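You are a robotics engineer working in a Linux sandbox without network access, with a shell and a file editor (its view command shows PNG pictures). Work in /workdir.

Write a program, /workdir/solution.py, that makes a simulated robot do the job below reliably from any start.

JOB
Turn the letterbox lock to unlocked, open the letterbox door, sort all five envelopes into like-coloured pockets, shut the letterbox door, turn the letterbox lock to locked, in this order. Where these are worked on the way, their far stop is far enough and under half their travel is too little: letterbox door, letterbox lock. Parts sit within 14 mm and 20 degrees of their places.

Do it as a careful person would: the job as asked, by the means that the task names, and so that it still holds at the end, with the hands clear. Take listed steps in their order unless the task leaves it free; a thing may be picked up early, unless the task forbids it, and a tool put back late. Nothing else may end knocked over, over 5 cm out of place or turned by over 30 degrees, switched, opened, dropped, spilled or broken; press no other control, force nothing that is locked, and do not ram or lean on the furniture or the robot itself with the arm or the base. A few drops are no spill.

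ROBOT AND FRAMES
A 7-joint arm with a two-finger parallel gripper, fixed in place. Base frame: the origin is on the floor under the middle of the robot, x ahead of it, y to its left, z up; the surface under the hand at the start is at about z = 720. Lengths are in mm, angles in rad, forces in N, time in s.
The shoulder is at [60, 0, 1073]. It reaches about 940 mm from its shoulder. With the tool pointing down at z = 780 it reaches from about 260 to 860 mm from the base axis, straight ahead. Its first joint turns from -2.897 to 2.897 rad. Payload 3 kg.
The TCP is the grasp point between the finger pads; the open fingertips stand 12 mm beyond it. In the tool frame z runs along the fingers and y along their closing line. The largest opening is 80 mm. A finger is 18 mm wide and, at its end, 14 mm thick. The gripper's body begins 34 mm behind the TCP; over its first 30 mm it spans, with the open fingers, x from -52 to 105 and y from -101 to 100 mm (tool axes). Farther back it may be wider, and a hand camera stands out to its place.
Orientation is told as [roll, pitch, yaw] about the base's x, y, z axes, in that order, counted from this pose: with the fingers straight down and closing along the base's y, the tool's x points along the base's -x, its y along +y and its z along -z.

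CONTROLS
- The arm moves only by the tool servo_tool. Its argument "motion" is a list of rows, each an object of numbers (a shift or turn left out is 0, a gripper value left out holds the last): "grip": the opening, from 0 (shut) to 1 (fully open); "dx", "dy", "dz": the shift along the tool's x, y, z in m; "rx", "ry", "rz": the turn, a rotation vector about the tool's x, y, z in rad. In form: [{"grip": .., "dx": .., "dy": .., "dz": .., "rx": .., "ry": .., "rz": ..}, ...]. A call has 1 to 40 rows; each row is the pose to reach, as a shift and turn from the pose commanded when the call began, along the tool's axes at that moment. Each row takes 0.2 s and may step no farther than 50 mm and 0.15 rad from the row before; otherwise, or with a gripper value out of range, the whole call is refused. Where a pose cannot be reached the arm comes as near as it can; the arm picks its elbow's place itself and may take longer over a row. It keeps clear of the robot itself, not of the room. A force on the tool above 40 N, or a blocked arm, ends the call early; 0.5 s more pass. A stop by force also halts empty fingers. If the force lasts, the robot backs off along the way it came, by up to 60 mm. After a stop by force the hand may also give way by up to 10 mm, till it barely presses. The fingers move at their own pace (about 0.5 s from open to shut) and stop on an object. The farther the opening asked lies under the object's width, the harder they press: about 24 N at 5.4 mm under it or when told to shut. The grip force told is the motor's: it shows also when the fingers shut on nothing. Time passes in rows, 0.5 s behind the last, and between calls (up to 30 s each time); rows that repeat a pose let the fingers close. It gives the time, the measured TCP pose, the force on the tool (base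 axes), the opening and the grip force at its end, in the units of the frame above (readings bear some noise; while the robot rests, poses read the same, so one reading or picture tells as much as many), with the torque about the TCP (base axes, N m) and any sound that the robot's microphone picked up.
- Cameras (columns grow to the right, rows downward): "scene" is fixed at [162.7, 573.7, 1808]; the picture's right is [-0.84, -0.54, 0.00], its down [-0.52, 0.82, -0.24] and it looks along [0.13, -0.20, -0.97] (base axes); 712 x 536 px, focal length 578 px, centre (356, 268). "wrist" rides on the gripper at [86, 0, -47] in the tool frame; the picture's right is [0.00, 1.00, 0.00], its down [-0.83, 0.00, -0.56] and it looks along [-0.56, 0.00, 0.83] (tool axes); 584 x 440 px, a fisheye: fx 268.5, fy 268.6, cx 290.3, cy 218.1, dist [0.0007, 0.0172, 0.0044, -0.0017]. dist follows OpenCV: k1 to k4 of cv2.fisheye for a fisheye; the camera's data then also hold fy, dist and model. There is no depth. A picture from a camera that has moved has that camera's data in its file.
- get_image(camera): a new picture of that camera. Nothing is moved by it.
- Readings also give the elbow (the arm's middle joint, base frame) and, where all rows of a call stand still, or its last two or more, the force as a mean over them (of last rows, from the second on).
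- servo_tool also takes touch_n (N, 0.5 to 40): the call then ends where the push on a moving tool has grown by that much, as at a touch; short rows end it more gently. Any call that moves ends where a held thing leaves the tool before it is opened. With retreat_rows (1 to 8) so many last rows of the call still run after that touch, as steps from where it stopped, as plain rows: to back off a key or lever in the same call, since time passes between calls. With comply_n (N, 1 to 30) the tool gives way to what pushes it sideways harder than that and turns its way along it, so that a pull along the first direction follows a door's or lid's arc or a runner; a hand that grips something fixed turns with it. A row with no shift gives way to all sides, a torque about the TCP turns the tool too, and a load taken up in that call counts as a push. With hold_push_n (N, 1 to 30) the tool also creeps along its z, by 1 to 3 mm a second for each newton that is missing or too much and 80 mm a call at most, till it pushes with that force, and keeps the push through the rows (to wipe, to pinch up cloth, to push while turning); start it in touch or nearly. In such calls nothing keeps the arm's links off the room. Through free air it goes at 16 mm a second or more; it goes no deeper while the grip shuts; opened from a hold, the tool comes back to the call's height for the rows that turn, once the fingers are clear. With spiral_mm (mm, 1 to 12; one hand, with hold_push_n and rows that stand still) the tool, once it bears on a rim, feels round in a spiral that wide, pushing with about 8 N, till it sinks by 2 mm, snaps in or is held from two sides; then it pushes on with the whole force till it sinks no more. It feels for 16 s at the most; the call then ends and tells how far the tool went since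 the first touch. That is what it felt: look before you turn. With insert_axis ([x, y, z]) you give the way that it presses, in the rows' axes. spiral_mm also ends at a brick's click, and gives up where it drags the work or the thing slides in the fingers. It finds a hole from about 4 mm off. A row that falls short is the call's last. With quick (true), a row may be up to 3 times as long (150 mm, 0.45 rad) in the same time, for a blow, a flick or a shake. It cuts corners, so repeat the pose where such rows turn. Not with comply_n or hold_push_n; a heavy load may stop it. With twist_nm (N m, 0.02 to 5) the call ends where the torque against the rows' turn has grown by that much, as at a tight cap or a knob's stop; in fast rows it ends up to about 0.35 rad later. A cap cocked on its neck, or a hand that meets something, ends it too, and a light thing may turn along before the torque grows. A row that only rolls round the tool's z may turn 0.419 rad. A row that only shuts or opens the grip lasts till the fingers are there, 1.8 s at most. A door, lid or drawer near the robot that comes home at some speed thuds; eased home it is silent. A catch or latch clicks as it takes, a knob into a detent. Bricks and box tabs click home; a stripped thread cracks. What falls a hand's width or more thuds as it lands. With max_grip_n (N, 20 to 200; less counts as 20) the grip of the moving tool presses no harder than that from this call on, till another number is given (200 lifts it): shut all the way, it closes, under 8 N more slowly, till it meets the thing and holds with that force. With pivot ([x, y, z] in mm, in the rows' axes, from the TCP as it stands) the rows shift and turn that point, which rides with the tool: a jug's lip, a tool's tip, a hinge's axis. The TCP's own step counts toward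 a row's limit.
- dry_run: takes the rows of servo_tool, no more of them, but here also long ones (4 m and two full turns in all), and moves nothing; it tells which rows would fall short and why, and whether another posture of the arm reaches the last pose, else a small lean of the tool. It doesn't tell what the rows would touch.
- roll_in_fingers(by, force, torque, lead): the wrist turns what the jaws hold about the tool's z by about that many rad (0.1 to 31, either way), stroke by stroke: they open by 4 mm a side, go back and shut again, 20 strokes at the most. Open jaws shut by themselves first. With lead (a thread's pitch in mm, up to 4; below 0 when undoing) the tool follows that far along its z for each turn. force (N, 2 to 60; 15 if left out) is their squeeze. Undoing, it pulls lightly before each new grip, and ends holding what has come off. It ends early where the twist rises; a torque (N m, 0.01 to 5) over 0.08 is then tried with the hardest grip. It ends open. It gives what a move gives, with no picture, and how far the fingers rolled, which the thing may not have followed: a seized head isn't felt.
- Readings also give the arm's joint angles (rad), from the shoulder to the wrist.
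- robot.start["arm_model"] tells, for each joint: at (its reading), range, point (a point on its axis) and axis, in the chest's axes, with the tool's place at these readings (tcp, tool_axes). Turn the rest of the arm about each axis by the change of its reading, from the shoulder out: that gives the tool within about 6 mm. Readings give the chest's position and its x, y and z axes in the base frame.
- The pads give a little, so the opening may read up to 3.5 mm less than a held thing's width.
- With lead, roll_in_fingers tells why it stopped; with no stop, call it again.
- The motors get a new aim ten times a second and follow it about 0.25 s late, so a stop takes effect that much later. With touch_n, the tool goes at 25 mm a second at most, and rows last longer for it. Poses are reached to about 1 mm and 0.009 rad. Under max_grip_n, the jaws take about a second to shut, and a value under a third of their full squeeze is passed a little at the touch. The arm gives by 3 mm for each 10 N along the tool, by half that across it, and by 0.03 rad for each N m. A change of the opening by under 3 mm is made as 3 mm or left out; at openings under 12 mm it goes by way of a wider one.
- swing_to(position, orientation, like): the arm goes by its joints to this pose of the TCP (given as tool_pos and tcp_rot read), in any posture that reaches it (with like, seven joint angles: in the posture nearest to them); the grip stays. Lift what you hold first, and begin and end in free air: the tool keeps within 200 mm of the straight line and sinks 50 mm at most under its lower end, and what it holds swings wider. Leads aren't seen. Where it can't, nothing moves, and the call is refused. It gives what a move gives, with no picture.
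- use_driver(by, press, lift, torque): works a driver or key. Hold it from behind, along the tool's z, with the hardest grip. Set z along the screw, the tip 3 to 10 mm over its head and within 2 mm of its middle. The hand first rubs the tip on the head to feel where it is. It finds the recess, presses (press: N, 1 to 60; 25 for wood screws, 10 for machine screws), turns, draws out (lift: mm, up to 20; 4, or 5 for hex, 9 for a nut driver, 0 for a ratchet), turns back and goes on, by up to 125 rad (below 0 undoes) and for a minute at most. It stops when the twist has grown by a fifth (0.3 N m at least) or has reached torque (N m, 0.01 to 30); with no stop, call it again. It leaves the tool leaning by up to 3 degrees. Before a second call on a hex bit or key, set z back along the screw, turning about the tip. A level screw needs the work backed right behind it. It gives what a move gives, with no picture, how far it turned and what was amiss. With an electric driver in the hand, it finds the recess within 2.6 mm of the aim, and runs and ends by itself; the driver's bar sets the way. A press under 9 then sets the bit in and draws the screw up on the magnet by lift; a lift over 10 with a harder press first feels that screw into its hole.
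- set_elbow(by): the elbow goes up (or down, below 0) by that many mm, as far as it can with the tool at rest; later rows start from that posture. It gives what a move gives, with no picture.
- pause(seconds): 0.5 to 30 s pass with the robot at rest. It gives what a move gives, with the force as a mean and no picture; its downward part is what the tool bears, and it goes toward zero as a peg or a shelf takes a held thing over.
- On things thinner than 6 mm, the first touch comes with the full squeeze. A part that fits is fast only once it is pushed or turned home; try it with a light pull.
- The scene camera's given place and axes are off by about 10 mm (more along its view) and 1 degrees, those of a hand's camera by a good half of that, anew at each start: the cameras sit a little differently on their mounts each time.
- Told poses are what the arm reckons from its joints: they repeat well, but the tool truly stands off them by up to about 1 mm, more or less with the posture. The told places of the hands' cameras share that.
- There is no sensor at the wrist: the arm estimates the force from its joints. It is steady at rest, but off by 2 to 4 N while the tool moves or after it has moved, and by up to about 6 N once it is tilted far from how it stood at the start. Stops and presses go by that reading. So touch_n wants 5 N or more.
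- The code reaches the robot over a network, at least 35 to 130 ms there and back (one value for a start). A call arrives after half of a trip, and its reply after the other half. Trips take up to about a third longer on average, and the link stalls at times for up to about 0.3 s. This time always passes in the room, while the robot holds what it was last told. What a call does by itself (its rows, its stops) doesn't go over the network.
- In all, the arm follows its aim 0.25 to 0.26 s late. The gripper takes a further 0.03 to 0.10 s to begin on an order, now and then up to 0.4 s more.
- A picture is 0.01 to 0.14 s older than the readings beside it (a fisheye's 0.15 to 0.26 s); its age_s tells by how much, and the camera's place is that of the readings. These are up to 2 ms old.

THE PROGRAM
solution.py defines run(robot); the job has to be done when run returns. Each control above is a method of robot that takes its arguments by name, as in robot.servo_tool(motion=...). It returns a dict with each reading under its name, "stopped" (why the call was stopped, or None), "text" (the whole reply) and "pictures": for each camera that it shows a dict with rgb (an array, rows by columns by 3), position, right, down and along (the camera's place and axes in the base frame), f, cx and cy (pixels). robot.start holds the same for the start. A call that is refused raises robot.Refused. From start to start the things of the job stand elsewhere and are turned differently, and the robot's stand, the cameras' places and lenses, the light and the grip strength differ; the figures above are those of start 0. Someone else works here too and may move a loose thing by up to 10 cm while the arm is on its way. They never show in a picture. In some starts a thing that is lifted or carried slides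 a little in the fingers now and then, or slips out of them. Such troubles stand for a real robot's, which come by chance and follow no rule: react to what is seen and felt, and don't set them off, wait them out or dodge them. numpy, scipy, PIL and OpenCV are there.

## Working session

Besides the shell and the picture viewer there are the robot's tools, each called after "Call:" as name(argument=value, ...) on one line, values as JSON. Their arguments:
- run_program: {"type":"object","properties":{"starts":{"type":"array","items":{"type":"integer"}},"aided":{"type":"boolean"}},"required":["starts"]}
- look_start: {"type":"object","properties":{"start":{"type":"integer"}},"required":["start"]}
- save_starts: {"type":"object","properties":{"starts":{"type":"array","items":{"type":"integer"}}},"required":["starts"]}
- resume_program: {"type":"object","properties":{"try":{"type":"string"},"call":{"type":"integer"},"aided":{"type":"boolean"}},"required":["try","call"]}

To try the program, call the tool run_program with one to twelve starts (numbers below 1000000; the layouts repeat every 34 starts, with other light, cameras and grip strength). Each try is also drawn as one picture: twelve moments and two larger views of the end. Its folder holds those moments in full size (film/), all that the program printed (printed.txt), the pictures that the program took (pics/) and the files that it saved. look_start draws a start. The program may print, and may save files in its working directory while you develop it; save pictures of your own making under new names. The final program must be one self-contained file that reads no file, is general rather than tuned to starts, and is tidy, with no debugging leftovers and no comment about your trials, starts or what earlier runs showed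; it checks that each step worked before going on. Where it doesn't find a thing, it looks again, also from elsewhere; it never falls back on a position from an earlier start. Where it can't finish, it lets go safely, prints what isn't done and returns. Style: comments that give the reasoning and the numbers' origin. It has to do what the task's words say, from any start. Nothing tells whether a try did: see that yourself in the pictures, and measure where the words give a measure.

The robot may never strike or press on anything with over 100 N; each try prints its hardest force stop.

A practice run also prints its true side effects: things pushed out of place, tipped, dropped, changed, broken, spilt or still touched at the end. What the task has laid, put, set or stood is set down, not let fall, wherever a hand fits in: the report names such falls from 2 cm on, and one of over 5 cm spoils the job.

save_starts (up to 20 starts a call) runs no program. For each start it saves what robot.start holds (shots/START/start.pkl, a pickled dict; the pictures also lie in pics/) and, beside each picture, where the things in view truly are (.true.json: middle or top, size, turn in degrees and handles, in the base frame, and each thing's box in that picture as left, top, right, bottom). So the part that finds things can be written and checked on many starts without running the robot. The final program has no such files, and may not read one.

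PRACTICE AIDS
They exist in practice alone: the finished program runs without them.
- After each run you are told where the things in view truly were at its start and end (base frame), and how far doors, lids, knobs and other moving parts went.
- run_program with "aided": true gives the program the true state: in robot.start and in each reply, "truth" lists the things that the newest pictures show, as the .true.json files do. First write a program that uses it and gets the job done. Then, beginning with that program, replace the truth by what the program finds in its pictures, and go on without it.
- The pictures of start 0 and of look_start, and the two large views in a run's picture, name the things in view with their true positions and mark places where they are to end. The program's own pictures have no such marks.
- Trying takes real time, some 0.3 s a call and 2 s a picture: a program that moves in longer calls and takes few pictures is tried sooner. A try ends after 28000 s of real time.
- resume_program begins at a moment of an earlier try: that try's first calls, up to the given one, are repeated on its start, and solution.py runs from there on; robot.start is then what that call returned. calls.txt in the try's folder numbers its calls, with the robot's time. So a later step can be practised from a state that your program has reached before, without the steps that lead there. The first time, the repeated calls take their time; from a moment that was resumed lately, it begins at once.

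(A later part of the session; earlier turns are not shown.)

```bash
cd /workdir/dev; cat src/g_job.py
```

```text
# ------------------------------------------------------------------ the job

# Where to look from: for the desk azimuth, pitch and roll, for the letterbox a pose of the hand.
DESK_VIEWS = ((50, 72, 0), (10, 78, 0), (30, 90, 0), (70, 72, 0), (-20, 78, 0), (35, 62, 0))
BRINK_VIEWS = ((35, 80, 180), (5, 80, 180))
FRONT_VIEWS = (((10, -170, 245), 0, 52, 0), ((70, -165, 245), 25, 52, 0), ((20, -220, 290), 5, 52, 0))
# The calibration needs the door seen with the wrist turned every way.
DOOR_VIEWS = (((90, -150, 240), 35, 52, 0), ((20, -170, 250), -20, 45, -75), ((0, -140, 230), 0, 50, -40),
              ((-90, -150, 240), -35, 52, 0), ((0, -140, 230), 0, 50, 40), ((-20, -170, 250), 20, 45, 75),
              ((0, -200, 270), 0, 38, 180))
# The part of the desk that the arm can work on, as a middle and a spread for fit.
WITHIN_REACH = on_table(550, 300, 0), (350, 550, 0, 0, 0, 180)
# Ratings that count as a find: above what chance gives in a search of the whole desk, or nearby.
FOUND = {BOX: 0.82, RACK: 0.8, STAND: 0.72, FALLEN: 0.58, BRINK: 0.4}
SEEN = {BOX: 0.49, RACK: 0.29, STAND: 0.31, FALLEN: 0.46}
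# Ways to hold an envelope over the rack, in the order of liking: for the letter the hand's tilt
# from upright, for a card how far from the middle of its top edge it is gripped.
LETTER_TILTS = (20, 0, 35, 48)
CARD_GRIPS = [edge_grip(along, GRIP_DEPTH, 0) for along in (0, -45, 45, -85, 85)]


class Job:
    def __init__(self, robot):
        self.robot, self.arm = robot, Arm(robot)
        self.mount = np.eye(4)           # from the wrist camera's told pose to its true one
        self.at = {}                     # the frames of the letterbox, the rack and the stand
        self.door, self.key, self.key_out = 0.0, LOCKED, 0.0
        self.letter = LETTER_AT_BACK     # in the letterbox's frame
        self.untaken = list(POCKETS)     # envelopes that are still in the stand or the letterbox
        self.in_rack = []
        self.side = None                 # the way that the envelopes are to lean in the rack
        self.held = None                 # the hand in the frame of the held envelope's top edge
        self.fallen = None               # the colour of the envelope that is looked for on the desk

    # -------------------------------------------------------------- getting about

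    def obstacles(self, *worked):
        """With things to be worked on named, the hand or its fingers may come close to those."""
        def near(name, part):
            return part if name in worked else NONE

        box, rack, stand = self.at[BOX], self.at[RACK], self.at[STAND]
        # On the way the hand stays above the small things on the desk.
        out = [all_below(TABLE, FINGERS) if worked else all_below(TABLE + 50)]
        if BRINK in worked:    # the desk, the handles of its drawers, and the robot's pedestal
            out = [block(self.at[BRINK], (-2000, 0, -TABLE), (2000, 2000, 0)),
                   block(self.at[BRINK], (-2000, -20, -TABLE), (2000, 0, -70)), block(shift(), *PEDESTAL)]
        out += [block(box, (-108, -50, 0), (108, 50, BOX_TOP), near(BOX, FLANGE)),
                block(rack, (-128, -86, 0), (128, 86, 10), near(RACK, FINGERS)),
                block(stand, (-118, -58, 0), (118, 58, STAND_TOP), near(STAND, FINGERS))]
        if 'door' not in worked:    # its leaf, the hood behind its slot, and its lock
            out += [block(box @ door_frame(self.door), low, high, near(BOX, FLANGE))
                    for low, high in (((-92, -50, 14), (92, -39, 278)), ((-92, -50, 245), (92, -24, 278)),
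                                      ((47, -74, 100), (71, -20, 155)))]
        for colour, y, rim in zip(POCKETS, POCKET_Y.values(), POCKET_RIM.values()):
            out.append(block(rack, (-124, y - 10, 0), (124, y + 10, rim), near(RACK, FINGERS)))
            if colour in self.in_rack:
                # From wall to wall of its pocket, an envelope leans by 11 degrees.
                leaning = rack @ pocket_middle(colour) @ turn('x', -11 * self.side)
                top = size_of(colour)[1] - POCKET_DEPTH / 2
                out.append(block(leaning, (-115, -4, 0), (115, 4, top), near(RACK, FINGERS)))
        for colour in self.untaken:
            if colour in SLOTS:
                card = stand @ card_in_slot(colour)
                out.append(block(card, (-111, -3, -CARD[1]), (111, 3, 0), near(STAND, FINGERS)))
            else:
                letter = box @ self.letter
                out.append(block(letter, (-LETTER[1], -LETTER[0], -2), (0, 0, 2), near(BOX, FLANGE)))
        return out

    def enter(self, name, strokes, *worked, enough=3.5):
        """Goes to the start of the best of these strokes, given in a thing's frame; gives its index."""
        paths = [self.at[name] @ np.array(stroke) for stroke in strokes]
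        _, i, q = self.arm.choose(paths, self.obstacles(*worked), enough)
        if q is None:
            raise Trouble('the %s is out of reach' % name)
        self.arm.travel(q, self.obstacles())
        return i

    def move(self, name, poses, step, **options):
        return self.arm.move(self.at[name] @ np.array(poses), step, **options)

    # -------------------------------------------------------------- looking

    def look(self):
        """The arm follows 0.26 s late and a picture is up to 0.26 s old, hence the pause."""
        self.arm.reply = self.robot.pause(seconds=0.7)
        view = View(self.robot.get_image(camera='wrist')['pictures']['wrist'], self.arm.joints)
        view.pose = self.arm.error @ view.told @ self.mount
        return view

    def looks(self, name):
        if name == BOX:
            return door_front_looks() if self.door < 60 else open_box_looks()
        if name == STAND:
            return stand_looks([c for c in SLOTS if c in self.untaken])
        return rack_looks() if name == RACK else fallen_looks(self.fallen)

    def desk_views(self, places, obstacles):
        for azimuth, pitch, roll in places:
            pose = turn('z', azimuth - 90) @ hand((0, 400, 1200), 0, pitch, roll)
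            q = self.arm.choose([[pose]], obstacles, 0)[2]
            if q is not None:
                self.arm.travel(q, obstacles)
                yield self.look()

    def survey(self):
        """Finds the three things anywhere on the desk, from above the tallest of them."""
        arm = self.arm
        arm.move([raised(arm.pose, max(0, TABLE + BOX_TOP + 140 - arm.pose[2, 3]))])
        missing = best = dict.fromkeys((BOX, RACK, STAND), 0)
        for n, view in enumerate(self.desk_views(DESK_VIEWS, [all_below(TABLE + BOX_TOP + 18)])):
            for name in best:
                frame, rating = fit([view], self.looks(name)[0], *WITHIN_REACH, 150000)
                if rating > best[name]:
                    self.at[name], best[name] = frame, rating
            missing = [name for name in best if best[name] < FOUND[name]]
            if n and not missing:
                return
        raise Trouble('not found: the ' + ', the '.join(missing))

    def calibrate(self):
        """The camera is told to within 8 mm only, and the strokes on the letterbox need 2."""
        arm = self.arm
        arm.grip(80)
        views = []
        for pose in FRONT_VIEWS[:1] + DOOR_VIEWS:
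            q = arm.choose([[self.at[BOX] @ hand(*pose)]], self.obstacles(), 0)[2]
            if q is not None:
                arm.travel(q, self.obstacles())
                views.append(self.look())
                if len(views) == 1:
                    self.at[BOX] = fit(views, self.looks(BOX)[0], self.at[BOX], MOVED, 30000)[0]
        self.mount, arm.offsets, box, misfit = calibration(views, self.at[BOX])
        for view in views:
            view.pose = arm_error(view.joints, arm.offsets)[0] @ view.told @ self.mount
        self.at[BOX], rating = fit(views, self.looks(BOX)[1], box, (25, 0, 4, 0, 0, 0), 1000)
        if misfit > 0.5 or rating < SEEN[BOX]:
            raise Trouble('the pictures of the letterbox door disagree')

    def find_things(self):
        self.survey()
        self.calibrate()
        self.locate(RACK)
        self.locate(STAND)

    def measure(self, name, *views):
        """Corrects a thing's frame by these pictures; gives by how much its ends have moved."""
        was = self.at[name]
        by_panel = name == BOX and self.door < 60
        expected = was @ door_frame(self.door) if by_panel else was
        frame, rating = track(views, self.looks(name), expected, 3 if name == BOX else 0)
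        if rating < SEEN[name]:
            raise Trouble('the %s is not seen' % name)
        if by_panel:
            # With the hinge where it was, a panel at another angle is the door's doing, not the box's.
            angle = yaw_of(inv(frame) @ was)
            if np.linalg.norm(carry(frame, HINGE) - carry(was, HINGE)) < 8 and abs(angle - self.door) > 3:
                self.door = max(angle, 0.0)
            frame = frame @ door_frame(-self.door)
        self.at[name] = frame
        ends = grid((-110, 110), 0, 0)
        return np.linalg.norm(carry(frame, ends) - carry(was, ends), axis=1).max()

    def confirm(self, name, *views):
        """The last look before a stroke. A thing that has been moved needs a new plan."""
        if self.measure(name, *views) > 15:
            raise Trouble('the %s has been moved' % name)

    def views_of(self, name):
        """Measures a thing from one place after another, and yields the pictures that show it."""
        if name == BOX:
            places = [[door_frame(self.door * (self.door < 60)) @ hand(*pose)] for pose in FRONT_VIEWS]
        else:
            height = 380 if len(self.arm.load) else 280
            places = [[turn('z', yaw + flip) @ hand((0, -back, height), 0, pitch, 0)
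                       for pitch, back in ((90, 30), (75, 80), (60, 130)) for flip in (0, 180)]
                      for yaw in (90, 0, 50)]
        if not len(self.arm.load):
            self.arm.grip(80)    # open fingers hide least
        for poses in places:
            q = self.arm.choose([[self.at[name] @ T] for T in poses], self.obstacles(), 3.6)[2]
            if q is not None:
                self.arm.travel(q, self.obstacles())
                view = self.look()
                with suppress(Trouble):
                    self.measure(name, view)
                    yield view

    def locate(self, name):
        for view in self.views_of(name):
            return view
        raise Trouble('the %s is not seen' % name)

    # -------------------------------------------------------------- key and door

    def see_key(self):
        """From in front of the key: measures the door by its panel, and the key's angle."""
        self.arm.grip(80)
        view = self.look()
        self.confirm(BOX, view)
        home = self.at[BOX] @ door_frame(self.door) @ shift(*KEY)
        key, rating = fit([view], key_looks(), home @ turn('y', 45), (3, 2, 3, 0, 70, 0))
        # It can only be drawn at 'locked', and then hangs about 11 mm out of the lock.
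        drawn, better = fit([view], key_looks(), home @ shift(0, -11, -2), (5, 3, 3, 0, 12, 0))
        if max(rating, better) < 0.6:
            raise Trouble('the key is not seen in its place')
        normal = (inv(home) @ key)[:3, 2]
        self.key, self.key_out = np.degrees(np.arctan2(normal[0], normal[2])), 0.0
        if better > rating + 0.01:
            self.key, self.key_out = LOCKED, -(inv(home) @ drawn)[1, 3]

    def work_key(self, stroke):
        self.arm.grip(24)
        self.move(BOX, stroke[:2], 8)
        self.arm.grip(0)
        if not 3 < self.arm.opening < 9:    # the bow is 6 thick, and the pads give a little
            raise Trouble('the fingers did not get the key by its faces')
        self.move(BOX, stroke[2:-1], 5)
        self.arm.grip(24)
        self.move(BOX, stroke[-1:], 8)

    def set_lock(self, target):
        """In one stroke or, where the wrist runs out of travel, in two."""
        for _ in range(5):
            self.locate(BOX)
            if abs(self.key - target) < 6:
                return
            if self.door > 0:
                self.swing_door(0)
            ends = (target, 45) if abs(target - self.key) > 70 else (target,)
            options = [(slant, end) for end in ends for slant in SLANTS]
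            strokes = [key_stroke(slant, self.key, end) for slant, end in options]
            slant, end = options[self.enter(BOX, strokes, BOX, enough=3.3)]
            self.see_key()
            self.work_key(key_stroke(slant, self.key, end, self.key_out))
            self.see_key()
        raise Trouble('the key stays at %.0f degrees' % self.key)

    def open_door(self):
        if self.door < AJAR - 10:
            strokes = [pull_stroke(slant, self.door, self.key) for slant in SLANTS]
            slant = SLANTS[self.enter(BOX, strokes, BOX, enough=3.3)]
            self.see_key()
            self.work_key(pull_stroke(slant, self.door, self.key))
            self.door = AJAR
            self.see_key()
            if self.door < AJAR - 10:
                raise Trouble('the door did not follow the key')
        self.swing_door(DOOR_STOP)

    def see_open_door(self):
        """By its back, which tells the angle to within 4 degrees."""
        for view in self.views_of(BOX):
            square = self.at[BOX] @ door_frame(90)
            door, rating = fit([view], door_back_looks(), square, (0, 0, 0, 0, 0, 28), 300, HINGE)
            if rating > 0.55:
                angle = yaw_of(inv(door) @ self.at[BOX])
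                self.door = DOOR_STOP if angle > DOOR_STOP - 5 else angle
                return
        raise Trouble('the open door is not seen')

    def swing_door(self, target):
        """Pushes the door to one of its stops, aiming a degree past it, and sees that it is there."""
        if self.door > 60:
            self.locate(BOX)
        for _ in range(3):
            end = target + np.sign(target - self.door)
            strokes = [push_stroke(self.door, end, flip, tilt)
                       for tilt in (0, 10, 20, 30, 40) for flip in (0, 180)]
            self.arm.grip(0)
            stroke = strokes[self.enter(BOX, strokes, BOX, 'door')]
            if self.move(BOX, stroke[:2], 12, touch_n=12):
                raise Trouble('the fingers came down on something')
            self.move(BOX, stroke[2:-4], 8)
            self.move(BOX, stroke[-4:-1], 3)    # eased home
            self.move(BOX, stroke[-1:], 20)
            self.door = target
            self.see_open_door() if target else self.locate(BOX)
            if self.door == target:
                return
        raise Trouble('the door stays at %.0f degrees' % self.door)

    # -------------------------------------------------------------- taking the envelopes

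    def check_hold(self, colour):
        """The letter is so thin that the pads' give can hide it from the reading of the opening."""
        looks = line(grid((0, 10), 0, (18, 24, 30)), 12 * Y, 0.6 * COLOURS[colour])
< truncated lines 291-382 >
...the door
        self.move(BOX, way_in[:2], 10)
        self.move(BOX, way_in[2:], 4)
        arm.grip(14)
        arm.grip(0)
        self.move(BOX, way_out[:5], 6)
        self.move(BOX, way_out[5:], 15)
        self.check_hold('brown')
        self.untaken.remove('brown')
        self.held = None
        arm.load = envelope_outline(LETTER, letter_grip(62))

    def steepen_grip(self):
        """Held as it comes out of the box, the letter would bring the hand down on the rack."""
        arm = self.arm
        load, arm.load = arm.load, ()
        try:
            tilt = LETTER_TILTS[self.best_way_in('brown', [letter_grip(t) for t in LETTER_TILTS])[1] or 0]
            # The corner rests between two slots of the empty stand, which gives the wrist room.
            strokes = [turn('z', yaw) @ shift(30, 0, STAND_TOP) @ np.array(steepening_stroke(tilt))
                       for yaw in (20, 160, -20, -160, 50, 130, -50, -130)]
            _, i, q = arm.choose([self.at[STAND] @ s for s in strokes], self.obstacles('desk'), 3.6)
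        finally:
            arm.load = load
        if q is None:
            raise Trouble('the stand is out of reach')
        arm.travel(q, self.obstacles())
        self.confirm(STAND, self.look())
        stroke = strokes[i]
        self.move(STAND, [stroke[0], raised(stroke[1], 25)], 15)
        self.move(STAND, stroke[1:-1], 5)
        self.held, arm.load = letter_grip(tilt), envelope_outline(LETTER, letter_grip(tilt))
        self.move(STAND, stroke[-1:], 12)

    # -------------------------------------------------------------- into the rack

    def best_way_in(self, colour, grips):
        """The merit, the grip's index and the last arguments of pocket_stroke that suit the arm best."""
        best = (0, None, None)
        for short in (0, 16, 32):
            leans = (7, 10, 12.5) if colour in SLOTS or self.side < 0 else (-7, -10, 7, 12.5)
            ways = [(flip, self.side * lean, short) for lean in leans for flip in (0, 180)]
            for n, held in enumerate(grips):
                strokes = [self.at[RACK] @ np.array(pocket_stroke(colour, held, *way)) for way in ways]
                merit, i, _ = self.arm.choose(strokes, self.obstacles(RACK), 3.4)
                if merit - short / 40 > best[0]:
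                    best = (merit - short / 40, n, ways[i])
                if merit > 3.4:
                    break
            if best[0] > 2.2:
                break
        return best

    def choose_side(self):
        """The cards all lean the same way: the one that leaves most room at the rack's two ends, and
        for the arm when it reaches into the letterbox."""
        merits, hook = {}, self.at[BOX] @ np.array([T for poses, _ in hook_stroke() for T in poses])
        for self.side in (-1, 1):
            self.in_rack, self.untaken = list(SLOTS), ['brown']
            worst = min(self.best_way_in('brown', [letter_grip(t) for t in LETTER_TILTS])[0],
                        self.arm.choose([hook], self.obstacles(BOX), 0)[0] + 0.5)
            for colour, self.in_rack in (('red', []), ('teal', POCKETS[1:-1])):
                worst = min(worst, self.best_way_in(colour, CARD_GRIPS)[0])
            merits[self.side] = worst
            if worst > 3.2:
                break
        self.in_rack, self.untaken, self.side = [], list(POCKETS), max(merits, key=merits.get)

    def place(self, colour):
        arm = self.arm
        for measured in (False, True):
            way = self.best_way_in(colour, [self.held])[2]
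            if way is None:
                raise Trouble('its pocket is out of reach')
            stroke = pocket_stroke(colour, self.held, *way)
            self.enter(RACK, [stroke], RACK)
            # The envelopes hide much of the rack from here: enough is seen to tell that it is still
            # in its place, but a new place is measured from higher up.
            rack = self.at[RACK]
            if measured or apart(track([self.look()], self.looks(RACK), rack)[0], rack)[0] < 6:
                break
            self.locate(RACK)
        self.check_hold(colour)
        self.in_rack.append(colour)    # from here on it falls into its pocket even if it slips
        # If it catches on an end of the pocket, it has slid in the fingers: try it either way along.
        for along in (0, -7, 7, -14):
            poses = self.at[RACK] @ shift(along * np.cos(np.radians(way[0]))) @ np.array(stroke)
            arm.move(poses[1:2], 15)
            if not arm.move(poses[2:-2], 4, touch_n=10):
                arm.move(poses[-2:-1], 4, touch_n=8)    # it is past the rim: a touch now is the floor
                break
            self.lift(45)
        else:
            self.lift(45)
            self.in_rack.remove(colour)
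            self.locate(RACK)
            raise Trouble('it does not go into its pocket')
        arm.load = ()
        arm.grip(10)    # no wider, or the fingers push the envelopes beside it
        arm.move([drawn_back(arm.pose, 45)], 8)
        arm.move(poses[-1:], 25)

    def in_pocket(self, colour):
        """Seen from above, a far top corner of a sorted envelope stands out past its pocket's end."""
        length, height = size_of(colour)
        top = height - POCKET_DEPTH / 2
        # The red card may lean across the letter's pocket, so brown is told by a hue that red lacks.
        contrast = 0.6 * COLOURS[colour] if colour in SLOTS else 0.25 * YELLOW - 0.05 * RED
        for view in self.views_of(RACK):
            middle = self.at[RACK] @ pocket_middle(colour)
            for end in (-1, 1):
                corner = grid(end * (length / 2 - np.arange(3, 16, 4)), 0, (top - 2, top - 6))
                looks = line(corner, 8 * Y, contrast)
                far = end * (inv(middle) @ view.pose)[0, 3] < 30
                if far and fit([view], looks, middle, (5, 0, 0, 15, 0, 0), 400)[1] > 0.55:
                    return True
        return False

    def deliver(self, colour):
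        """Goes on from wherever an earlier attempt has left this envelope."""
        if colour in self.untaken:
            self.take_card(colour) if colour in SLOTS else self.take_letter()
        if len(self.arm.load):
            if self.held is None:
                self.steepen_grip()
            self.place(colour)
        if colour not in self.in_rack:
            raise Missing('it was lost on the way')
        if not self.in_pocket(colour):
            raise Missing('it is not seen in its pocket')

    def sort(self, colour):
        if self.side is None:
            self.choose_side()
        try:
            self.deliver(colour)
        except Missing:
            if not self.find_fallen(colour):
                raise
            self.pick_up(colour)
            self.deliver(colour)

    # -------------------------------------------------------------- an envelope that has fallen

    def bare_views(self, places, *known):
        """Pictures of the desk without the things whose places are known."""
        for view in self.desk_views(places, self.obstacles()):
            for thing in (*self.obstacles()[1:], *known):
                view.blank(thing)
            yield view

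    def find_fallen(self, colour):
        """Gives whether this envelope is seen lying on the desk, from afar and then from near by."""
        self.fallen = colour
        for view in self.bare_views(BRINK_VIEWS + DESK_VIEWS):
            self.at[FALLEN], rating = fit([view], self.looks(FALLEN)[0], on_table(450, 250, 0),
                                          (450, 600, 0, 0, 0, 90), 150000)
            if rating > FOUND[FALLEN] and next(self.views_of(FALLEN), None):
                self.untaken = [c for c in self.untaken if c != colour]
                self.in_rack = [c for c in self.in_rack if c != colour]
                return True
        return False

    def find_brink(self):
        """It runs between the robot and the things, and is searched for by turning it about the base."""
        for view in self.bare_views(BRINK_VIEWS, block(self.at[FALLEN], (-125, -70, 0), (125, 70, 2))):
            self.at[BRINK], rating = fit([view], brink_looks(), turn('z', -60) @ on_table(-450, 380, 0),
                                         (300, 300, 0, 0, 0, 45), 100000, (450, -380, 0))
            if rating > FOUND[BRINK]:
                return
        raise Trouble('the %s is not seen' % BRINK)

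    def best_lift(self, place, grips):
        """The grip, stroke and posture to take the fallen envelope with from this place, if any."""
        ways = [(held, self.at[BRINK] @ np.array(stroke))
                for held in grips for stroke in lifting_strokes(self.fallen, place, held)]
        merit, i, q = self.arm.choose([stroke for _, stroke in ways], self.obstacles(BRINK), 2.8)
        return (*ways[i], q) if merit > 2.2 else None

    def places_for_fallen(self, start, grips):
        """Where to slide it to: the nearest places on the desk's edge that it can be lifted from,
        and failing those the roomiest ones round about. It may slide off a thing, but not into one."""
        brink = self.at[BRINK]
        things = self.obstacles()[1:] + [block(brink, *ODDMENTS)]
        x, y = np.array(size_of(self.fallen)) / 2 - 8

        def gaps(place):
            rim = carry(brink @ place, outline(-x, x, -y, y) + 5 * Z)
            return np.array([distance_to(thing, rim) for thing in things])

        def free(goal):
            over = np.array([(gaps(T) < 0).sum(1) for T in [start] + subdivide([start, goal], 15, 8)])
            return not over[-1].any() and (over <= np.minimum.accumulate(over) * 1.3).all()

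        # With its middle 22 mm short of the edge, it does not tip over it.
        on_brink = [shift(along, 22) @ turn('z', yaw)
                    for along in range(90, 1100, 40) for yaw in range(0, 360, 30)]
        for goal in sorted(on_brink, key=lambda T: np.dot(apart(start, T), (1, 2))):
            if free(goal) and self.best_lift(goal, grips):
                yield goal
        round_about = [shift(*by) @ start for by in grid(*[np.arange(-120, 121, 30)] * 2, 0)]
        for goal in sorted(round_about, key=lambda T: -gaps(T).min()):
            if goal[:2, 3].min() > 60 and gaps(goal).min() > gaps(start).min() and free(goal):
                yield goal

    def drag(self, start, grips):
        arm = self.arm
        for goal in self.places_for_fallen(start, grips):
            strokes = [self.at[BRINK] @ dragging_stroke(start, goal, yaw) for yaw in range(0, 360, 45)]
            _, i, q = arm.choose(strokes, self.obstacles(STAND), 3.6)    # it may lie on the stand
            if q is not None:
                break
        else:
            raise Trouble('it has fallen where it can not be slid to the %s' % BRINK)
        _, begin, end, _ = strokes[i]
        arm.grip(30)
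        arm.travel(q, self.obstacles())
        arm.move([raised(begin, -4)], 4, touch_n=7)
        with suppress(Trouble):    # if it has been leaning on something, the fingers end off their plan
            arm.move([end], 6, hold_push_n=7)
        arm.move([raised(arm.pose, 130)], 12)
        self.at[FALLEN] = self.at[BRINK] @ goal
        self.locate(FALLEN)

    def pick_up(self, colour):
        """It is too thin to be gripped off the desk, so it is first slid part way over the edge."""
        arm = self.arm
        self.find_brink()
        end = size_of(colour)[0] / 2
        grips = [edge_grip(end - 20, GRIP_DEPTH, 0), edge_grip(end - 12, 14, -20), edge_grip(12 - end, 14, 20)]
        grips = [held for held in grips if self.best_way_in(colour, [held])[0] > 1]
        for _ in range(5):
            place = inv(self.at[BRINK]) @ self.at[FALLEN]
            way = self.best_lift(place, grips)
            if way:
                break
            self.drag(place, grips)
        else:
            raise Trouble('it has fallen and does not follow the fingers')
        held, stroke, q = way
        arm.grip(44)
        arm.travel(q, self.obstacles())
        if arm.move(stroke[1:3], 10, touch_n=12):
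            raise Trouble('the fingers came down on something')
        arm.grip(0)
        arm.move(stroke[3:], 10)
        self.check_hold(colour)
        self.held, arm.load = held, envelope_outline(size_of(colour), held)

    # -------------------------------------------------------------- when a step fails

    def lift(self, by):
        """Takes the held envelope up in its own plane, which is square to the tool's y."""
        normal = self.arm.pose[:3, 1]
        self.arm.move([shift(*by * (Z - normal[2] * normal)) @ self.arm.pose], 8)

    def back_off(self):
        """Gets the hand out into free air, the way its fingers point."""
        arm = self.arm
        if not len(arm.load) and arm.opening < 20:
            arm.grip(arm.opening + 12)
        for _ in range(3):
            if len(self.at) < 3 or clearance(arm.joints, self.obstacles(), arm.load)[0, 1:-2].min() > 20:
                return
            self.lift(45) if len(arm.load) else arm.move([drawn_back(arm.pose, 45)], 8)

    def put_down(self):
        """Lowers an envelope that can't be sorted till it touches, and only then lets go."""
        arm = self.arm
        if len(arm.load):
            arm.move([raised(arm.pose, TABLE - carry(arm.pose, arm.load)[:, 2].min())], 5, touch_n=6)
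            arm.load = ()
            arm.grip(20)
            arm.move([drawn_back(arm.pose, 60)], 8)

    def attempt(self, step, *arguments):
        """Gives None once the step has worked, or else what went wrong the last time."""
        for _ in range(4):
            try:
                return step(*arguments)
            except (Trouble, self.robot.Refused) as trouble:
                reason = str(trouble)
            with suppress(Trouble, self.robot.Refused):
                self.back_off()
        with suppress(Trouble, self.robot.Refused):
            self.put_down()
        return reason


def run(robot):
    job = Job(robot)
    # The pockets are filled from the low side up, so that each envelope leans over ones already in.
    # The letter is last, because it needs the empty stand to be turned on.
    steps = [('find the things', job.find_things), ('unlock the letterbox', job.set_lock, UNLOCKED),
             ('open the door', job.open_door)]
    steps += [('sort the %s envelope' % colour, job.sort, colour) for colour in POCKETS[1:] + POCKETS[:1]]
    steps += [('shut the door', job.swing_door, 0), ('lock the letterbox', job.set_lock, LOCKED)]
    for n, (what, step, *arguments) in enumerate(steps):
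        reason = job.attempt(step, *arguments)
        if reason:
            print('Not done: %s (%s).' % (what, reason))
            # One envelope gone astray holds up nothing else, unless it is still in the door's way.
            if step != job.sort or arguments == ['brown'] and 'brown' in job.untaken:
                print('Not begun: %s.' % (', '.join(later[0] for later in steps[n + 1:]) or 'nothing'))
                return
```

```bash
cd /workdir/dev; sed -n 286,386p src/g_job.py; cat src/a_base.py src/d_things.py
```

```text
    # -------------------------------------------------------------- taking the envelopes

    def check_hold(self, colour):
        """The letter is so thin that the pads' give can hide it from the reading of the opening."""
        looks = line(grid((0, 10), 0, (18, 24, 30)), 12 * Y, 0.6 * COLOURS[colour])
        arm = self.arm
        if arm.opening < 0.1 and fit([self.look()], looks, arm.pose, (0, 3, 0, 6, 0, 0), 200)[1] < 0.7:
            arm.load = ()
            raise Trouble('it is not in the fingers')

    def see_card(self, colour, views):
        """Measures how a card leans in its slot."""
        card, rating = fit(views, card_looks(colour), self.at[STAND] @ card_in_slot(colour),
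                           (3, 0, 0, 16, 0, 1), 1000, (0, 0, CARD_PIVOT - CARD_TOP))
        if rating < 0.39:
            raise Missing('the %s one is not seen in its slot' % colour)
        return card

    def part_cards(self, colour, views):
        """A card that has tipped back against the one behind it leaves no gap for a finger."""
        for pair in zip(SLOTS, SLOTS[1:]):
            if colour in pair and set(pair) <= set(self.untaken):
                behind, card = (inv(self.at[STAND]) @ self.see_card(c, views) for c in pair)
                if card[1, 3] - behind[1, 3] < 25:
                    self.arm.grip(0)
                    self.enter(STAND, [tipping_stroke(card)], STAND)
                    self.move(STAND, tipping_stroke(card), 6)
                    raise Trouble('the %s and the %s one lean together' % pair)

    def take_card(self, colour):
        arm = self.arm
        overview = self.locate(STAND)

        def strokes(card, held):
            return [draw_stroke(card @ turn('z', flip), held) for flip in (0, 180)]

        # By the middle of its top edge, unless the arm reaches the slot or the pocket badly so.
        best, held = 0, None
        for grip in CARD_GRIPS:
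            draws = strokes(self.at[STAND] @ card_in_slot(colour), grip)
            merit = min(arm.choose(draws, self.obstacles(STAND), 3.6)[0], self.best_way_in(colour, [grip])[0])
            merit -= abs(grip[0, 3]) / 200
            if merit > best:
                best, held = merit, grip
            if merit > 2.6:
                break
        if held is None:
            raise Trouble('its slot or its pocket is out of reach')
        arm.grip(15)    # leaves 8 mm to this card and as much to the next ones
        which = self.enter(STAND, strokes(card_in_slot(colour), held), STAND, enough=9)
        views = [overview, self.look()]
        self.confirm(STAND, *views)
        self.part_cards(colour, views)
        stroke = strokes(self.see_card(colour, views), held)[which]
        arm.move(stroke[:2], 20)
        for pose, opening in zip(stroke[2:4], (8, 0)):
            if arm.move([pose], 5, touch_n=10):
                raise Trouble('the fingers came down on something')
            arm.grip(opening)
        self.check_hold(colour)
        arm.move(stroke[4:6], 5)
        arm.move(stroke[6:], 20)
        self.check_hold(colour)
        self.untaken.remove(colour)
        self.held, arm.load = held, envelope_outline(CARD, held)

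    def see_letter(self, *views):
        """Measures the letter in the box; gives whether it is tipped."""
        middle = (-LETTER[1] / 2, -LETTER[0] / 2, 0)
        fits = [fit(views, letter_looks(), self.at[BOX] @ T, spread, 6000, middle) for T, spread in (
            (LETTER_AT_BACK, (45, 5, 10, 5, 8, 4)), (LETTER_TIPPED, (12, 5, 10, 6, 8, 4)))]
        letter, rating = max(fits, key=lambda found: found[1])
        if rating < 0.5:
            raise Missing('it is not seen standing in the letterbox')
        self.letter = inv(self.at[BOX]) @ letter
        return letter is fits[1][0]

    def take_letter(self):
        arm = self.arm
        views = [self.locate(BOX)]
        if not self.see_letter(*views):
            parts = hook_stroke()
            self.enter(BOX, [[T for poses, _ in parts for T in poses]], BOX)
            self.confirm(BOX, views[0], self.look())
            self.letter = LETTER_TIPPED
            for poses, step in parts:
                self.move(BOX, poses, step)
            views = [self.look(), self.locate(BOX)]
            if not self.see_letter(*views):
                raise Trouble('it has fallen back')
        ends = ((80, -140, 130), (120, -135, 150), (60, -140, 60))
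        strokes = [sum(pinch_stroke(self.letter, end), []) for end in ends]
        end = ends[self.enter(BOX, strokes, BOX, enough=3.3)]
        if not self.see_letter(*views, self.look()):
            raise Trouble('it has fallen back')
        way_in, way_out = pinch_stroke(self.letter, end)
        arm.grip(64)    # any wider, and the outer finger meets the door
        self.move(BOX, way_in[:2], 10)
        self.move(BOX, way_in[2:], 4)
        arm.grip(14)
        arm.grip(0)
"""Unlock and open the letterbox, sort five envelopes by colour, shut and lock it again.

Lengths are in mm. Angles are in degrees, but for the arm's joints (rad). A pose is a 4 x 4
matrix. Each thing has a frame of its own on the table top, in which its measures are given.
"""
from contextlib import suppress

import cv2
import numpy as np
from scipy.optimize import least_squares
from scipy.spatial.transform import Rotation

TABLE = 720.0


class Trouble(Exception):
    """A step did not work out."""


class Missing(Trouble):
    """An envelope is not where it should be."""


# ------------------------------------------------------------------ poses

def shift(x=0.0, y=0.0, z=0.0):
    T = np.eye(4)
    T[:3, 3] = x, y, z
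    return T


def turn(axis, angle, through=(0, 0, 0)):
    """A turn about the line along 'x', 'y' or 'z' that goes through the given point."""
    T = np.eye(4)
    T[:3, :3] = Rotation.from_euler(axis, angle, degrees=True).as_matrix()
    T[:3, 3] = through - T[:3, :3] @ through
    return T


def twist(v):
    """The pose for a shift v[:3] and a rotation vector v[3:6] in degrees; also for many rows."""
    v = np.array(v, float)
    T = np.zeros(v.shape[:-1] + (4, 4))
    T[..., :3, :3] = Rotation.from_rotvec(v[..., 3:6], degrees=True).as_matrix()
    T[..., :3, 3], T[..., 3, 3] = v[..., :3], 1
    return T


def on_table(x, y, yaw):
    return shift(x, y, TABLE) @ turn('z', yaw)


def yaw_of(T):
    return np.degrees(np.arctan2(T[1, 0], T[0, 0]))


def inv(T):
    return np.linalg.inv(T)


def carry(T, points):
    return np.asarray(points, float) @ T[:3, :3].T + T[:3, 3]


def apart(A, B):
    """Distance and angle between two poses."""
    angle = Rotation.from_matrix(A[:3, :3].T @ B[:3, :3]).magnitude()
    return np.linalg.norm(A[:3, 3] - B[:3, 3]), np.degrees(angle)


def between(A, B, t):
    spin = Rotation.from_matrix(A[:3, :3].T @ B[:3, :3]).as_rotvec(degrees=True)
    T = A @ twist([0, 0, 0, *(spin * t)])
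    T[:3, 3] += (B[:3, 3] - A[:3, 3]) * t
    return T


def subdivide(poses, step, angle):
    """The poses after the first, with as many between them as keep each step this small."""
    out = []
    for A, B in zip(poses, poses[1:]):
        d, a = apart(A, B)
        n = max(1, int(np.ceil(max(d / step, a / angle))))
        out += [between(A, B, (i + 1) / n) for i in range(n)]
    return out


def hand(position, yaw, pitch, roll):
    """A tool pose. With all angles 0 the fingers point along +y with the camera below them;
    yaw turns them to the left, pitch lowers them, and roll turns about them."""
    level = turn('x', -90) @ turn('z', 90)
    return shift(*position) @ turn('z', yaw) @ turn('x', -pitch) @ level @ turn('z', roll)


def drawn_back(T, by):
    return T @ shift(z=-by)


def raised(T, by):
    return shift(z=by) @ T


# ------------------------------------------------------------------ the things
# Their measures are taken from calibrated pictures of the wrist camera.

# Letterbox: x to the right, y inward, z up from the middle of its foot. It stands loose and is
# so light that a push of 2 N slides it, so every stroke on it has to follow its parts exactly.
BOX, RACK, STAND = 'letterbox', 'rack', 'stand'
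BOX_TOP = 292.0
HINGE = (-86.0, -44.7, 0.0)
DOOR_STOP = 112.0
PANEL_Y = -47.0                # the door's painted panel
KEY = (59.3, -62.0, 143.0)     # middle of the key's bow, a disc of 23 x 6
LOCKED, UNLOCKED = 0.0, 90.0   # the bow lies level, or stands upright
KEY_PLAY = 13.0                # the key winds up this far before the lock follows it
LETTER = (230.0, 120.0)        # the brown envelope in it; it stands on a short edge

# Rack: x along the pockets, y from the lowest pocket to the highest.
POCKETS = ('brown', 'red', 'purple', 'orange', 'teal')
POCKET_Y = dict(zip(POCKETS, -54.0 + 32 * np.arange(5)))
POCKET_RIM = dict(zip(POCKETS, 72.0 + 10 * np.arange(5)))
POCKET_LENGTH, POCKET_WIDTH, POCKET_DEPTH = 238.0, 14.0, 60.0    # inside

# Stand: x along its slots, y the way the envelopes in them lean. These four are stiff: "cards".
SLOTS = ('purple', 'teal', 'red', 'orange')
SLOT_Y = dict(zip(SLOTS, -48.0 + 32 * np.arange(4)))
STAND_TOP = 36.0
CARD = (220.0, 110.0)
CARD_PIVOT, CARD_TOP, CARD_LEAN = 21.0, 116.0, 5.0    # they lean about the slot's middle

# An envelope that has fallen on the desk: x along its length, from its middle.
# The desk's near edge: x along it from its left end, y inward.
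FALLEN, BRINK = 'fallen envelope', 'edge of the desk'
ODDMENTS = (830, 250, 0), (2000, 2000, 60)    # the part of the desk with the stamp, ink pad and scale


def size_of(colour):
    return CARD if colour in SLOTS else LETTER


def door_frame(angle):
    """Takes a point of the shut door to where it is with the door this far open."""
    return turn('z', -angle, HINGE)


def pocket_middle(colour):
    return shift(0, POCKET_Y[colour], POCKET_RIM[colour] - POCKET_DEPTH / 2)


def card_in_slot(colour):
    """The middle of a card's top edge in the stand's frame."""
    return shift(0, SLOT_Y[colour], CARD_PIVOT) @ turn('x', -CARD_LEAN) @ shift(z=CARD_TOP - CARD_PIVOT)


def letter_frame(corner, slew, lean):
    """The letter in the box by its top right corner: x along its top edge, y up its length, z out
    of its front. Slew brings its right edge forward, lean its top."""
    return shift(*corner) @ turn('z', -slew) @ turn('x', 90 + lean)


# It leans on the back wall. Pulled forward from the far left, it comes to rest across the corner
# by the hinge, with its top right corner out of the box.
LETTER_AT_BACK = letter_frame((68, 47, 220), 0, -20)
LETTER_TIPPED = letter_frame((-2, -92, 222), 32, 18)


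def outline(x0, x1, y0, y1, step=25):
    corners = np.array([(x0, y0, 0), (x1, y0, 0), (x1, y1, 0), (x0, y1, 0)], float)
    return np.vstack([np.linspace(a, b, int(np.linalg.norm(b - a) / step) + 1, endpoint=False)
                      for a, b in zip(corners, np.roll(corners, -1, 0))])
```

```bash
cd /workdir/dev; cat src/e1_view.py src/e2_looks.py
```

```text
# ------------------------------------------------------------------ pictures

FIELD = 1.05    # rad from its axis, up to which the fisheye's round picture is clean
LIGHT, RED, YELLOW = X, Y, Z = np.eye(3)
MOVED = (120, 120, 0, 0, 0, 30)    # how far to search for a thing that someone may have moved


class View:
    """A wrist picture, with the camera's told pose and the arm's joints when it was taken."""

    def __init__(self, picture, joints):
        self.joints = joints
        self.pose = shift(*picture['position'])
        self.pose[:3, :3] = np.c_[picture['right'], picture['down'], picture['along']]
        self.told = self.pose
        self.focal = np.float32([picture['f'], picture['fy']])
        self.centre = np.float32([picture['cx'], picture['cy']])
        self.dist = picture['dist']
        self.rgb = np.asarray(picture['rgb'], np.float32)
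        # Lightness, redness and yellowness as logarithms: differences between two spots then
        # depend neither on the exposure nor on the colour cast.
        r, g, b = np.log(cv2.GaussianBlur(self.rgb, (0, 0), 0.6) + 8).transpose(2, 0, 1)
        self.tones = np.dstack([(r + g + b) / 3, r - g, (r + g) / 2 - b])

    def project(self, p):
        """Pixels of points in the camera's own axes; far off the picture if they are not in view."""
        off_axis = np.hypot(p[..., :1], p[..., 1:2]) + 1e-6
        angle = np.arctan2(off_axis, p[..., 2:])
        bent = angle * np.polyval(np.float32([*self.dist[::-1], 1]), angle ** 2)
        pixels = p[..., :2] * (bent / off_axis) * self.focal + self.centre
        return np.where(angle < FIELD, pixels, -9).astype(np.float32)

    def sample(self, poses, points):
        """The tones at a thing's points, for each of many poses of it; nan where not in view."""
        local = (inv(self.pose) @ poses).astype(np.float32)
        p = np.float32(points) @ local[:, :3, :3].transpose(0, 2, 1) + local[:, None, :3, 3]
        return cv2.remap(self.tones, self.project(p), None, cv2.INTER_LINEAR, borderValue=(np.nan,) * 3)

    def blank(self, obstacle):
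        """Rubs a known thing out of the picture, so that it is not taken for another."""
        frame, half, _ = obstacle
        pixels = self.project(carry(inv(self.pose) @ frame, grid(*np.linspace(-half, half, 6).T)))
        pixels = pixels[pixels[:, 0] != -9].astype(np.int32)
        if len(pixels):
            cv2.fillConvexPoly(self.tones, cv2.convexHull(pixels), (np.nan,) * 3)

    def flatten(self, frame, xs, ys):
        """The picture as it lies on the x-y plane of a frame: a row for each y, a column for each x."""
        x, y = np.meshgrid(xs, ys)
        pixels = self.project(carry(inv(self.pose) @ frame, np.stack([x, y, 0 * x], -1)))
        return cv2.remap(self.rgb, pixels, None, cv2.INTER_CUBIC)


def upright(y):
    """The plane at this y of a thing's frame, with its x along x and its y along z."""
    return shift(y=y) @ turn('x', 90)


def calibration(views, box):
    """How the wrist camera really sits on the hand and how far off the joints' zeros are: the
    values for which the details of the door's painted panel fall on the same spots in all views.
    Also gives the letterbox's pose with the door's plane corrected, and the misfit that is left."""
    xs, zs = np.arange(-75, 75, 0.4), np.arange(35, 247, 0.4)
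    panel = box @ upright(PANEL_Y)
    sift, found = cv2.SIFT_create(contrastThreshold=0.02), []
    for view in views:
        grey = cv2.normalize(view.flatten(panel, xs, zs).mean(2), None, 0, 255, cv2.NORM_MINMAX, cv2.CV_8U)
        keys, looks = sift.detectAndCompute(grey, None)
        spots = np.array([(*k.pt, 0) for k in keys]).reshape(-1, 3) * 0.4 + (xs[0], zs[0], 0)
        found.append((spots, looks, carry(inv(view.pose) @ panel, spots)))
    matches = []    # for each detail seen twice: the two views and the rays in their cameras' axes
    for i, j in zip(*np.triu_indices(len(views), 1)):
        (spots_i, looks_i, rays_i), (spots_j, looks_j, rays_j) = found[i], found[j]
        if min(len(spots_i), len(spots_j)) < 2:
            continue
        for best, second in cv2.BFMatcher().knnMatch(looks_i, looks_j, 2):
            a, b = best.queryIdx, best.trainIdx
            if (best.distance < 0.7 * second.distance and np.linalg.norm(spots_i[a] - spots_j[b]) < 30
                    and np.linalg.norm(spots_i[a, :2] - KEY[::2]) > 25):    # the key stands out of the plane
                matches.append(((i, j), (rays_i[a], rays_j[b])))
    if len(matches) < 200:
        raise Trouble('too little of the letterbox door is seen')
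    which, rays = map(np.array, zip(*matches))
    joints, told = np.array([v.joints for v in views]), np.array([v.told for v in views])

    def unpack(v):
        # An offset of the first or the last joint can't be told from a shift of the box or the camera.
        return twist(v[:6]), np.radians([0, *v[6:11], 0]), box @ shift(y=v[11]) @ turn('z', v[12])

    def misfit(v):
        mount, offsets, moved = unpack(v)
        eyes = (inv(moved @ upright(PANEL_Y)) @ arm_error(joints, offsets) @ told @ mount)[which]
        d = np.einsum('nkij,nkj->nki', eyes[..., :3, :3], rays)
        spots = eyes[..., :2, 3] - d[..., :2] * eyes[..., 2:3, 3] / d[..., 2:]
        return np.r_[(spots[:, 0] - spots[:, 1]).ravel(), 0.03 * v[:6], 3 * v[6:11]]

    v = np.zeros(13)
    for scale in (3, 0.3):
        result = least_squares(misfit, v, loss='soft_l1', f_scale=scale)
        v = result.x
    return *unpack(v), np.median(np.abs(result.fun))


def probes(spots, others, contrast):
    """Tests for a thing's looks. Each compares a spot with another, given in the thing's frame. It
    is met if the first differs from the second by about contrast or more, in lightness or in hue."""
    return np.concatenate(np.broadcast_arrays(spots, others, contrast), -1, dtype=np.float32).reshape(-1, 9)


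def rate(views, looks, poses):
    """How well a thing's looks are met at each of these poses: near 1 if fully, 0 by chance.
    The limits set on such ratings lie between what the thing gives and what its empty place gives."""
    points, contrast = np.vstack([looks[:, :3], looks[:, 3:6]]), looks[:, 6:]
    size = np.linalg.norm(contrast, axis=1)
    heeded = np.where(contrast[:, :1] != 0, LIGHT, RED + YELLOW).astype(np.float32)
    total = np.zeros(len(poses))
    for view in views:
        for i in range(0, len(poses), 2000):
            d = np.subtract(*np.split(view.sample(poses[i:i + 2000], points), 2, 1)) * heeded
            # The cosine between the difference seen and the one expected, less where that is faint.
            met = np.einsum('npk,pk->np', d, contrast) / size
            met /= np.sqrt(np.einsum('npk,npk->np', d, d) + size ** 2 / 6)
            total[i:i + 2000] += np.nan_to_num(met).mean(1)
    return total / len(views)


def fit(views, looks, frame, spread, tries=3000, about=(0, 0, 0)):
    """The pose near frame at which a thing's looks are met best, and its rating. Spread is how far
    to search along the frame's axes and round them, about the given point. The best tries are
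    bred on in ever smaller steps."""
    rng = np.random.default_rng(0)
    frame, back = frame @ shift(*about), inv(shift(*about))
    spread = np.float32(spread)
    v = rng.uniform(-1, 1, (tries, 6)) * spread
    step = spread / tries ** (1 / np.count_nonzero(spread))
    for keep in (tries // 100 + 30, 40, 30, 20, 15, 10, 10, 10, 10, 1):
        rating = rate(views, looks, frame @ twist(v) @ back)
        best = v[np.argsort(-rating)[:keep]]
        bred = np.repeat(best, 15, 0) + rng.normal(0, 1, (15 * keep, 6)) * step
        v = np.vstack([best, np.clip(bred, -spread, spread)])
        step *= 0.72
    return frame @ twist(best[0]) @ back, rating.max()


def grid(xs, ys, zs):
    return np.stack(np.meshgrid(xs, ys, zs, indexing='ij'), -1).reshape(-1, 3)


def track(views, looks, frame, rise=0):
    """Where a thing stands that was at frame when it was last seen, and the rating of that. It may
    have been moved by up to 10 cm since, so that is tried too, and believed if it fits clearly better.
    With rise, its height is fitted too, which takes up the arm's own error in this posture."""
    coarse, fine = looks
    frame = on_table(*frame[:2, 3], yaw_of(frame))
    elsewhere, _ = fit(views, coarse, frame, MOVED, 30000)
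    near = (fit(views, fine, T, (20, 14, 0, 0, 0, 5), 5000)[0] for T in (frame, elsewhere))
    stay, move = (fit(views, fine, T, (5, 5, rise, 0, 0, 3)) for T in near)
    return move if move[1] > stay[1] + 0.03 else stay


# ------------------------------------------------------------------ how the things look

# Tones against the grey of the desk and the letterbox, as measured in the wrist camera's pictures.
COLOURS = dict(zip(POCKETS, np.array([(0, 0.2, 0.43), (0, 0.67, 0.42), (0, 0.2, -0.25), (0, 0.41, 0.76),
                                      (0, -0.45, -0.2)])))
WOOD = np.array([0, 0.28, 0.5])


def edge(points, inward, contrast, gaps):
    """Probes across an edge. Narrow gaps make a fit exact; wide ones lead to it from afar."""
    return np.vstack([probes(points + gap * inward, points - gap * inward, contrast) for gap in gaps])


def line(points, across, contrast):
    """Probes for a thin line that differs from what lies on either side of it."""
    return np.vstack([probes(points, points + side * across, contrast) for side in (-1, 1)])


def moved(looks, T):
    return np.c_[carry(T, looks[:, :3]), carry(T, looks[:, 3:6]), looks[:, 6:]]


# A thing's looks come in pairs: coarse ones to find it by, and fine ones to measure it by.

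def door_front_looks():
    """The painted panel. Coarse: its patches of colour against blank spots (x, z, x, z, contrast).
    Fine: the strokes of its lettering, its dots and the gap round the door."""
    patches = [(x, 177, 0.6 * x, 201, c) for x in (-48, -15, 13, 44)                    # lettering
               for c in (-0.25 * LIGHT, (0, -0.1, 0.06))]
    patches += [(x, z, blank, 100, 0.35 * YELLOW) for x, z, blank in                    # bouquet
                ((-3, 135, -52), (20, 135, 52), (-20, 115, -52), (3, 110, 52))]
    patches += [(-60, 235, -25, 230, 0.2 * YELLOW), (60, 235, 25, 230, 0.2 * YELLOW),   # twigs
                (-49, 209, -25, 210, -0.2 * YELLOW), (0, 82, 35, 70, (0, -0.08, 0.1)),  # butterfly, stems
                (60, 137, 55, 105, -LIGHT), (60, 137, 60, 205, -LIGHT),                 # key
                (-35, 268, -25, 225, -LIGHT), (35, 268, 25, 225, -LIGHT)]               # letter slot
    strokes = grid((-48.6, -24.2, -17.2, -7.3, 5.6, 12.6, 22.6, 37.3, 46, 53.6), PANEL_Y, 169.5)
    blobs = np.insert([(-56, 170), (-42.7, 182.5), (-33.3, 172), (-23.6, 184.8)], 1, PANEL_Y, 1)
    dots = np.vstack([grid(np.linspace(-59.2, -20.2, 5), PANEL_Y, 54),
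                      grid(np.linspace(30.4, 59.4, 4), PANEL_Y, 45)])
    coarse = np.vstack([probes((x, PANEL_Y, z), (u, PANEL_Y, v), c) for x, z, u, v, c in patches])
    fine = [coarse, coarse, line(strokes, 3 * X, -1.5 * LIGHT), line(dots, 3 * X, -0.3 * LIGHT),
            line(blobs, 3 * X, -1.5 * LIGHT), line(blobs, 3 * Z, -1.5 * LIGHT),
            line(grid((-46, -43, -40), PANEL_Y, 165.8), 3 * Z, -1.5 * LIGHT),
            line(grid((-90.5, 90.5), -50, np.arange(50, 240, 30)), 2 * X, -0.6 * LIGHT)]
    return coarse, np.vstack(fine)


def door_back_looks():
    """The lock's dark body over its light cam, the dark hood behind the slot and the rail at the foot."""
    body = grid((57, 62), -43, 150)
    return np.vstack([probes(body, body + away, -0.5 * LIGHT) for away in (-14 * X, 12 * Z, -12 * Z)] + [
        edge(grid(53, -43, (108, 120, 132)), X, 0.2 * LIGHT, (2.5,)),
        edge(grid(np.arange(-20, 41, 20), -43, 243), Z, -0.7 * LIGHT, (1.5, 4)),
        edge(grid(np.arange(-40, 61, 30), -43, 40), -Z, -0.2 * LIGHT, (5,))])


def open_box_looks():
    """Light metal rails against the shade behind or below them, and two screw holes in the back wall."""
    def rails(gap):
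        heights, widths = np.arange(60, 250, 30), np.arange(-60, 61, 30)
        return np.vstack([edge(grid(-90, 37, heights), -X, 0.25 * LIGHT, (gap,)),
                          edge(grid(90, 37, heights), X, 0.25 * LIGHT, (gap,)),
                          edge(grid(91.5, -50, heights - 30), X, 0.2 * LIGHT, (gap,)),
                          edge(grid(widths, -50, 277), Z, 0.6 * LIGHT, (gap,)),
                          line(grid(widths, -50, 13), 7 * Z, 0.25 * LIGHT),
                          probes(grid(97, -50, (13, 283)), grid(85, -50, (13, 283)), -0.3 * LIGHT)])

    holes = grid((-70.3, 70.3), 47, 196)
    return rails(4), np.vstack([rails(1.7), line(holes, 5 * X, LIGHT), line(holes, 5 * Z, LIGHT)])


def key_looks():
    """The black bow about its own middle: dark within its faces and its rim, lighter beyond them.
    Only its two sides count, for the rest is seen against the dark face of the lock."""
    angles = np.radians([0, -15, -30, -45, 180, 195, 210, 225])
    ring = np.c_[np.cos(angles), np.sin(angles), 0 * angles]
    return np.vstack([probes(ring * 10.5 + side * 1.8 * Z, ring * 12.5 + side * 4.2 * Z, -LIGHT)
                      for side in (-1, 1)])


def stripes(spots, tones, beyond):
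    """Coarse looks of a row of coloured strips, each given by three spots along it: every strip
    against the next one, and its outer spots against the desk beyond its ends."""
    tones, outer = 0.8 * np.array(tones)[:, None], spots[:, ::2]
    looks = np.vstack([probes(spots[1:], spots[:-1], np.diff(tones, axis=0)),
                       probes(outer, outer * (0, 1, 1) + grid((-beyond, beyond), 0, 0), tones)])
    return looks[looks[:, 6:].any(1)]


def rack_looks():
    """Fine: the rims, which catch more light than what lies below them on either side."""
    coarse = stripes(np.array([grid((-110, 0, 110), POCKET_Y[c], POCKET_RIM[c]) for c in POCKETS]),
                     [COLOURS[c] for c in POCKETS], 143)
    fine = [coarse]
    for colour, y, z in zip(POCKETS, POCKET_Y.values(), POCKET_RIM.values()):
        fine.append(line(grid(np.linspace(-100, 100, 5), (y - 8.5, y + 8.5), z), 3.5 * Y, 0.7 * LIGHT))
        for end in (-1, 1):
            spots = grid(end * 120.5, (y - 4, y + 4), z)
            fine += [probes(spots, spots - end * 4 * X, 0.7 * LIGHT),
                     probes(spots, spots + end * 4 * X, COLOURS[colour])]
    return coarse, np.vstack(fine)


def card_looks(colour):
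    """A standing card about the middle of its top edge, against wood or desk."""
    contrast = 0.8 * (COLOURS[colour] - WOOD / 2)
    top = grid(np.linspace(-100, 100, 6), 0, -1)
    within, beyond = (np.array([-1, 1]) * (CARD[0] / 2 + by) for by in (-4, 4))
    return np.vstack([line(top, 2.5 * Y, contrast), line(top, 7 * Y, contrast),
                      probes(grid(within, 0, (-2, -10)), grid(beyond, 0, (2, -10)), contrast)])


def stand_looks(cards):
    """The wooden block with the cards that are still in it and the dark slots of the others. Once
    a card has been drawn, the rest may have tipped the other way, so only their feet count."""
    spots, tones = [], []
    fine = [edge(grid(end * 118, (-32, 0, 32), STAND_TOP), -end * X, WOOD, (2, 8)) for end in (-1, 1)]
    fine += [edge(grid((-80, 0, 80), side * 58, STAND_TOP), -side * Y, WOOD, (2, 8)) for side in (-1, 1)]
    for colour, y in SLOT_Y.items():
        slot = grid((-90, -30, 30, 90), y, STAND_TOP)
        if colour in cards:
            spots.append(carry(card_in_slot(colour), grid((-95, 0, 70), 0, -12)))    # clear of the stamp
            tones.append(COLOURS[colour])
            fine.append(line(slot + 6 * Z, 7 * Y, 0.8 * (COLOURS[colour] - WOOD)))
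            if len(cards) == len(SLOTS):
                fine.append(moved(card_looks(colour), card_in_slot(colour))[::2])
        else:
            spots.append(grid((-100, 0, 100), y * 0.85, STAND_TOP))
            tones.append(WOOD)
            fine.append(line(slot, 4 * Y, -0.7 * LIGHT))
    sides = probes(grid((-70, 70), (-40, 40), STAND_TOP), grid((-70, 70), (-80, 80), STAND_TOP), WOOD)
    coarse = stripes(np.array(spots), tones, 135)
    return coarse if len(cards) == 4 else np.vstack([coarse, sides]), np.vstack(fine)


def letter_looks():
    """The brown letter in the frame of letter_frame, by its top edge and its long edges."""
    down = np.arange(-15, -190, -25)
    return np.vstack([edge(grid(np.arange(-10, -120, -20), 0, 0), -Y, 0.35 * YELLOW, (1.5, 5)),
                      edge(grid(0, down, 0), -X, 0.35 * YELLOW, (1.5, 5, 15)),
                      edge(grid(-LETTER[1], down[::2], 0), X, 0.35 * YELLOW, (1.5, 5))])


def fallen_looks(colour):
    """An envelope that lies flat, by its four edges against the desk."""
    half = np.array(size_of(colour)) / 2

    def edges(gaps):
        long = edge(grid(np.linspace(-90, 90, 5), half[1], 1), -Y, 0.8 * COLOURS[colour], gaps)
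        short = edge(grid(half[0], (-35, 0, 35), 1), -X, 0.8 * COLOURS[colour], gaps)
        return np.vstack([moved(looks, turn('z', a)) for looks in (long, short) for a in (0, 180)])

    return edges((14,)), edges((1.5, 5))


def brink_looks():
    """The desk's top is lighter than the robot's foot beyond its edge, and bluer than the floor."""
    front, left = grid(np.arange(15, 800, 35), 0, 0), grid(0, np.arange(15, 120, 20), 0)
    return np.vstack([edge(spots, inward, contrast, gaps) for contrast in (0.3 * LIGHT, -0.25 * YELLOW)
                      for spots, inward, gaps in ((front, Y, (3, 12, 30)), (left, X, (4, 20, 60, 130)))])
```

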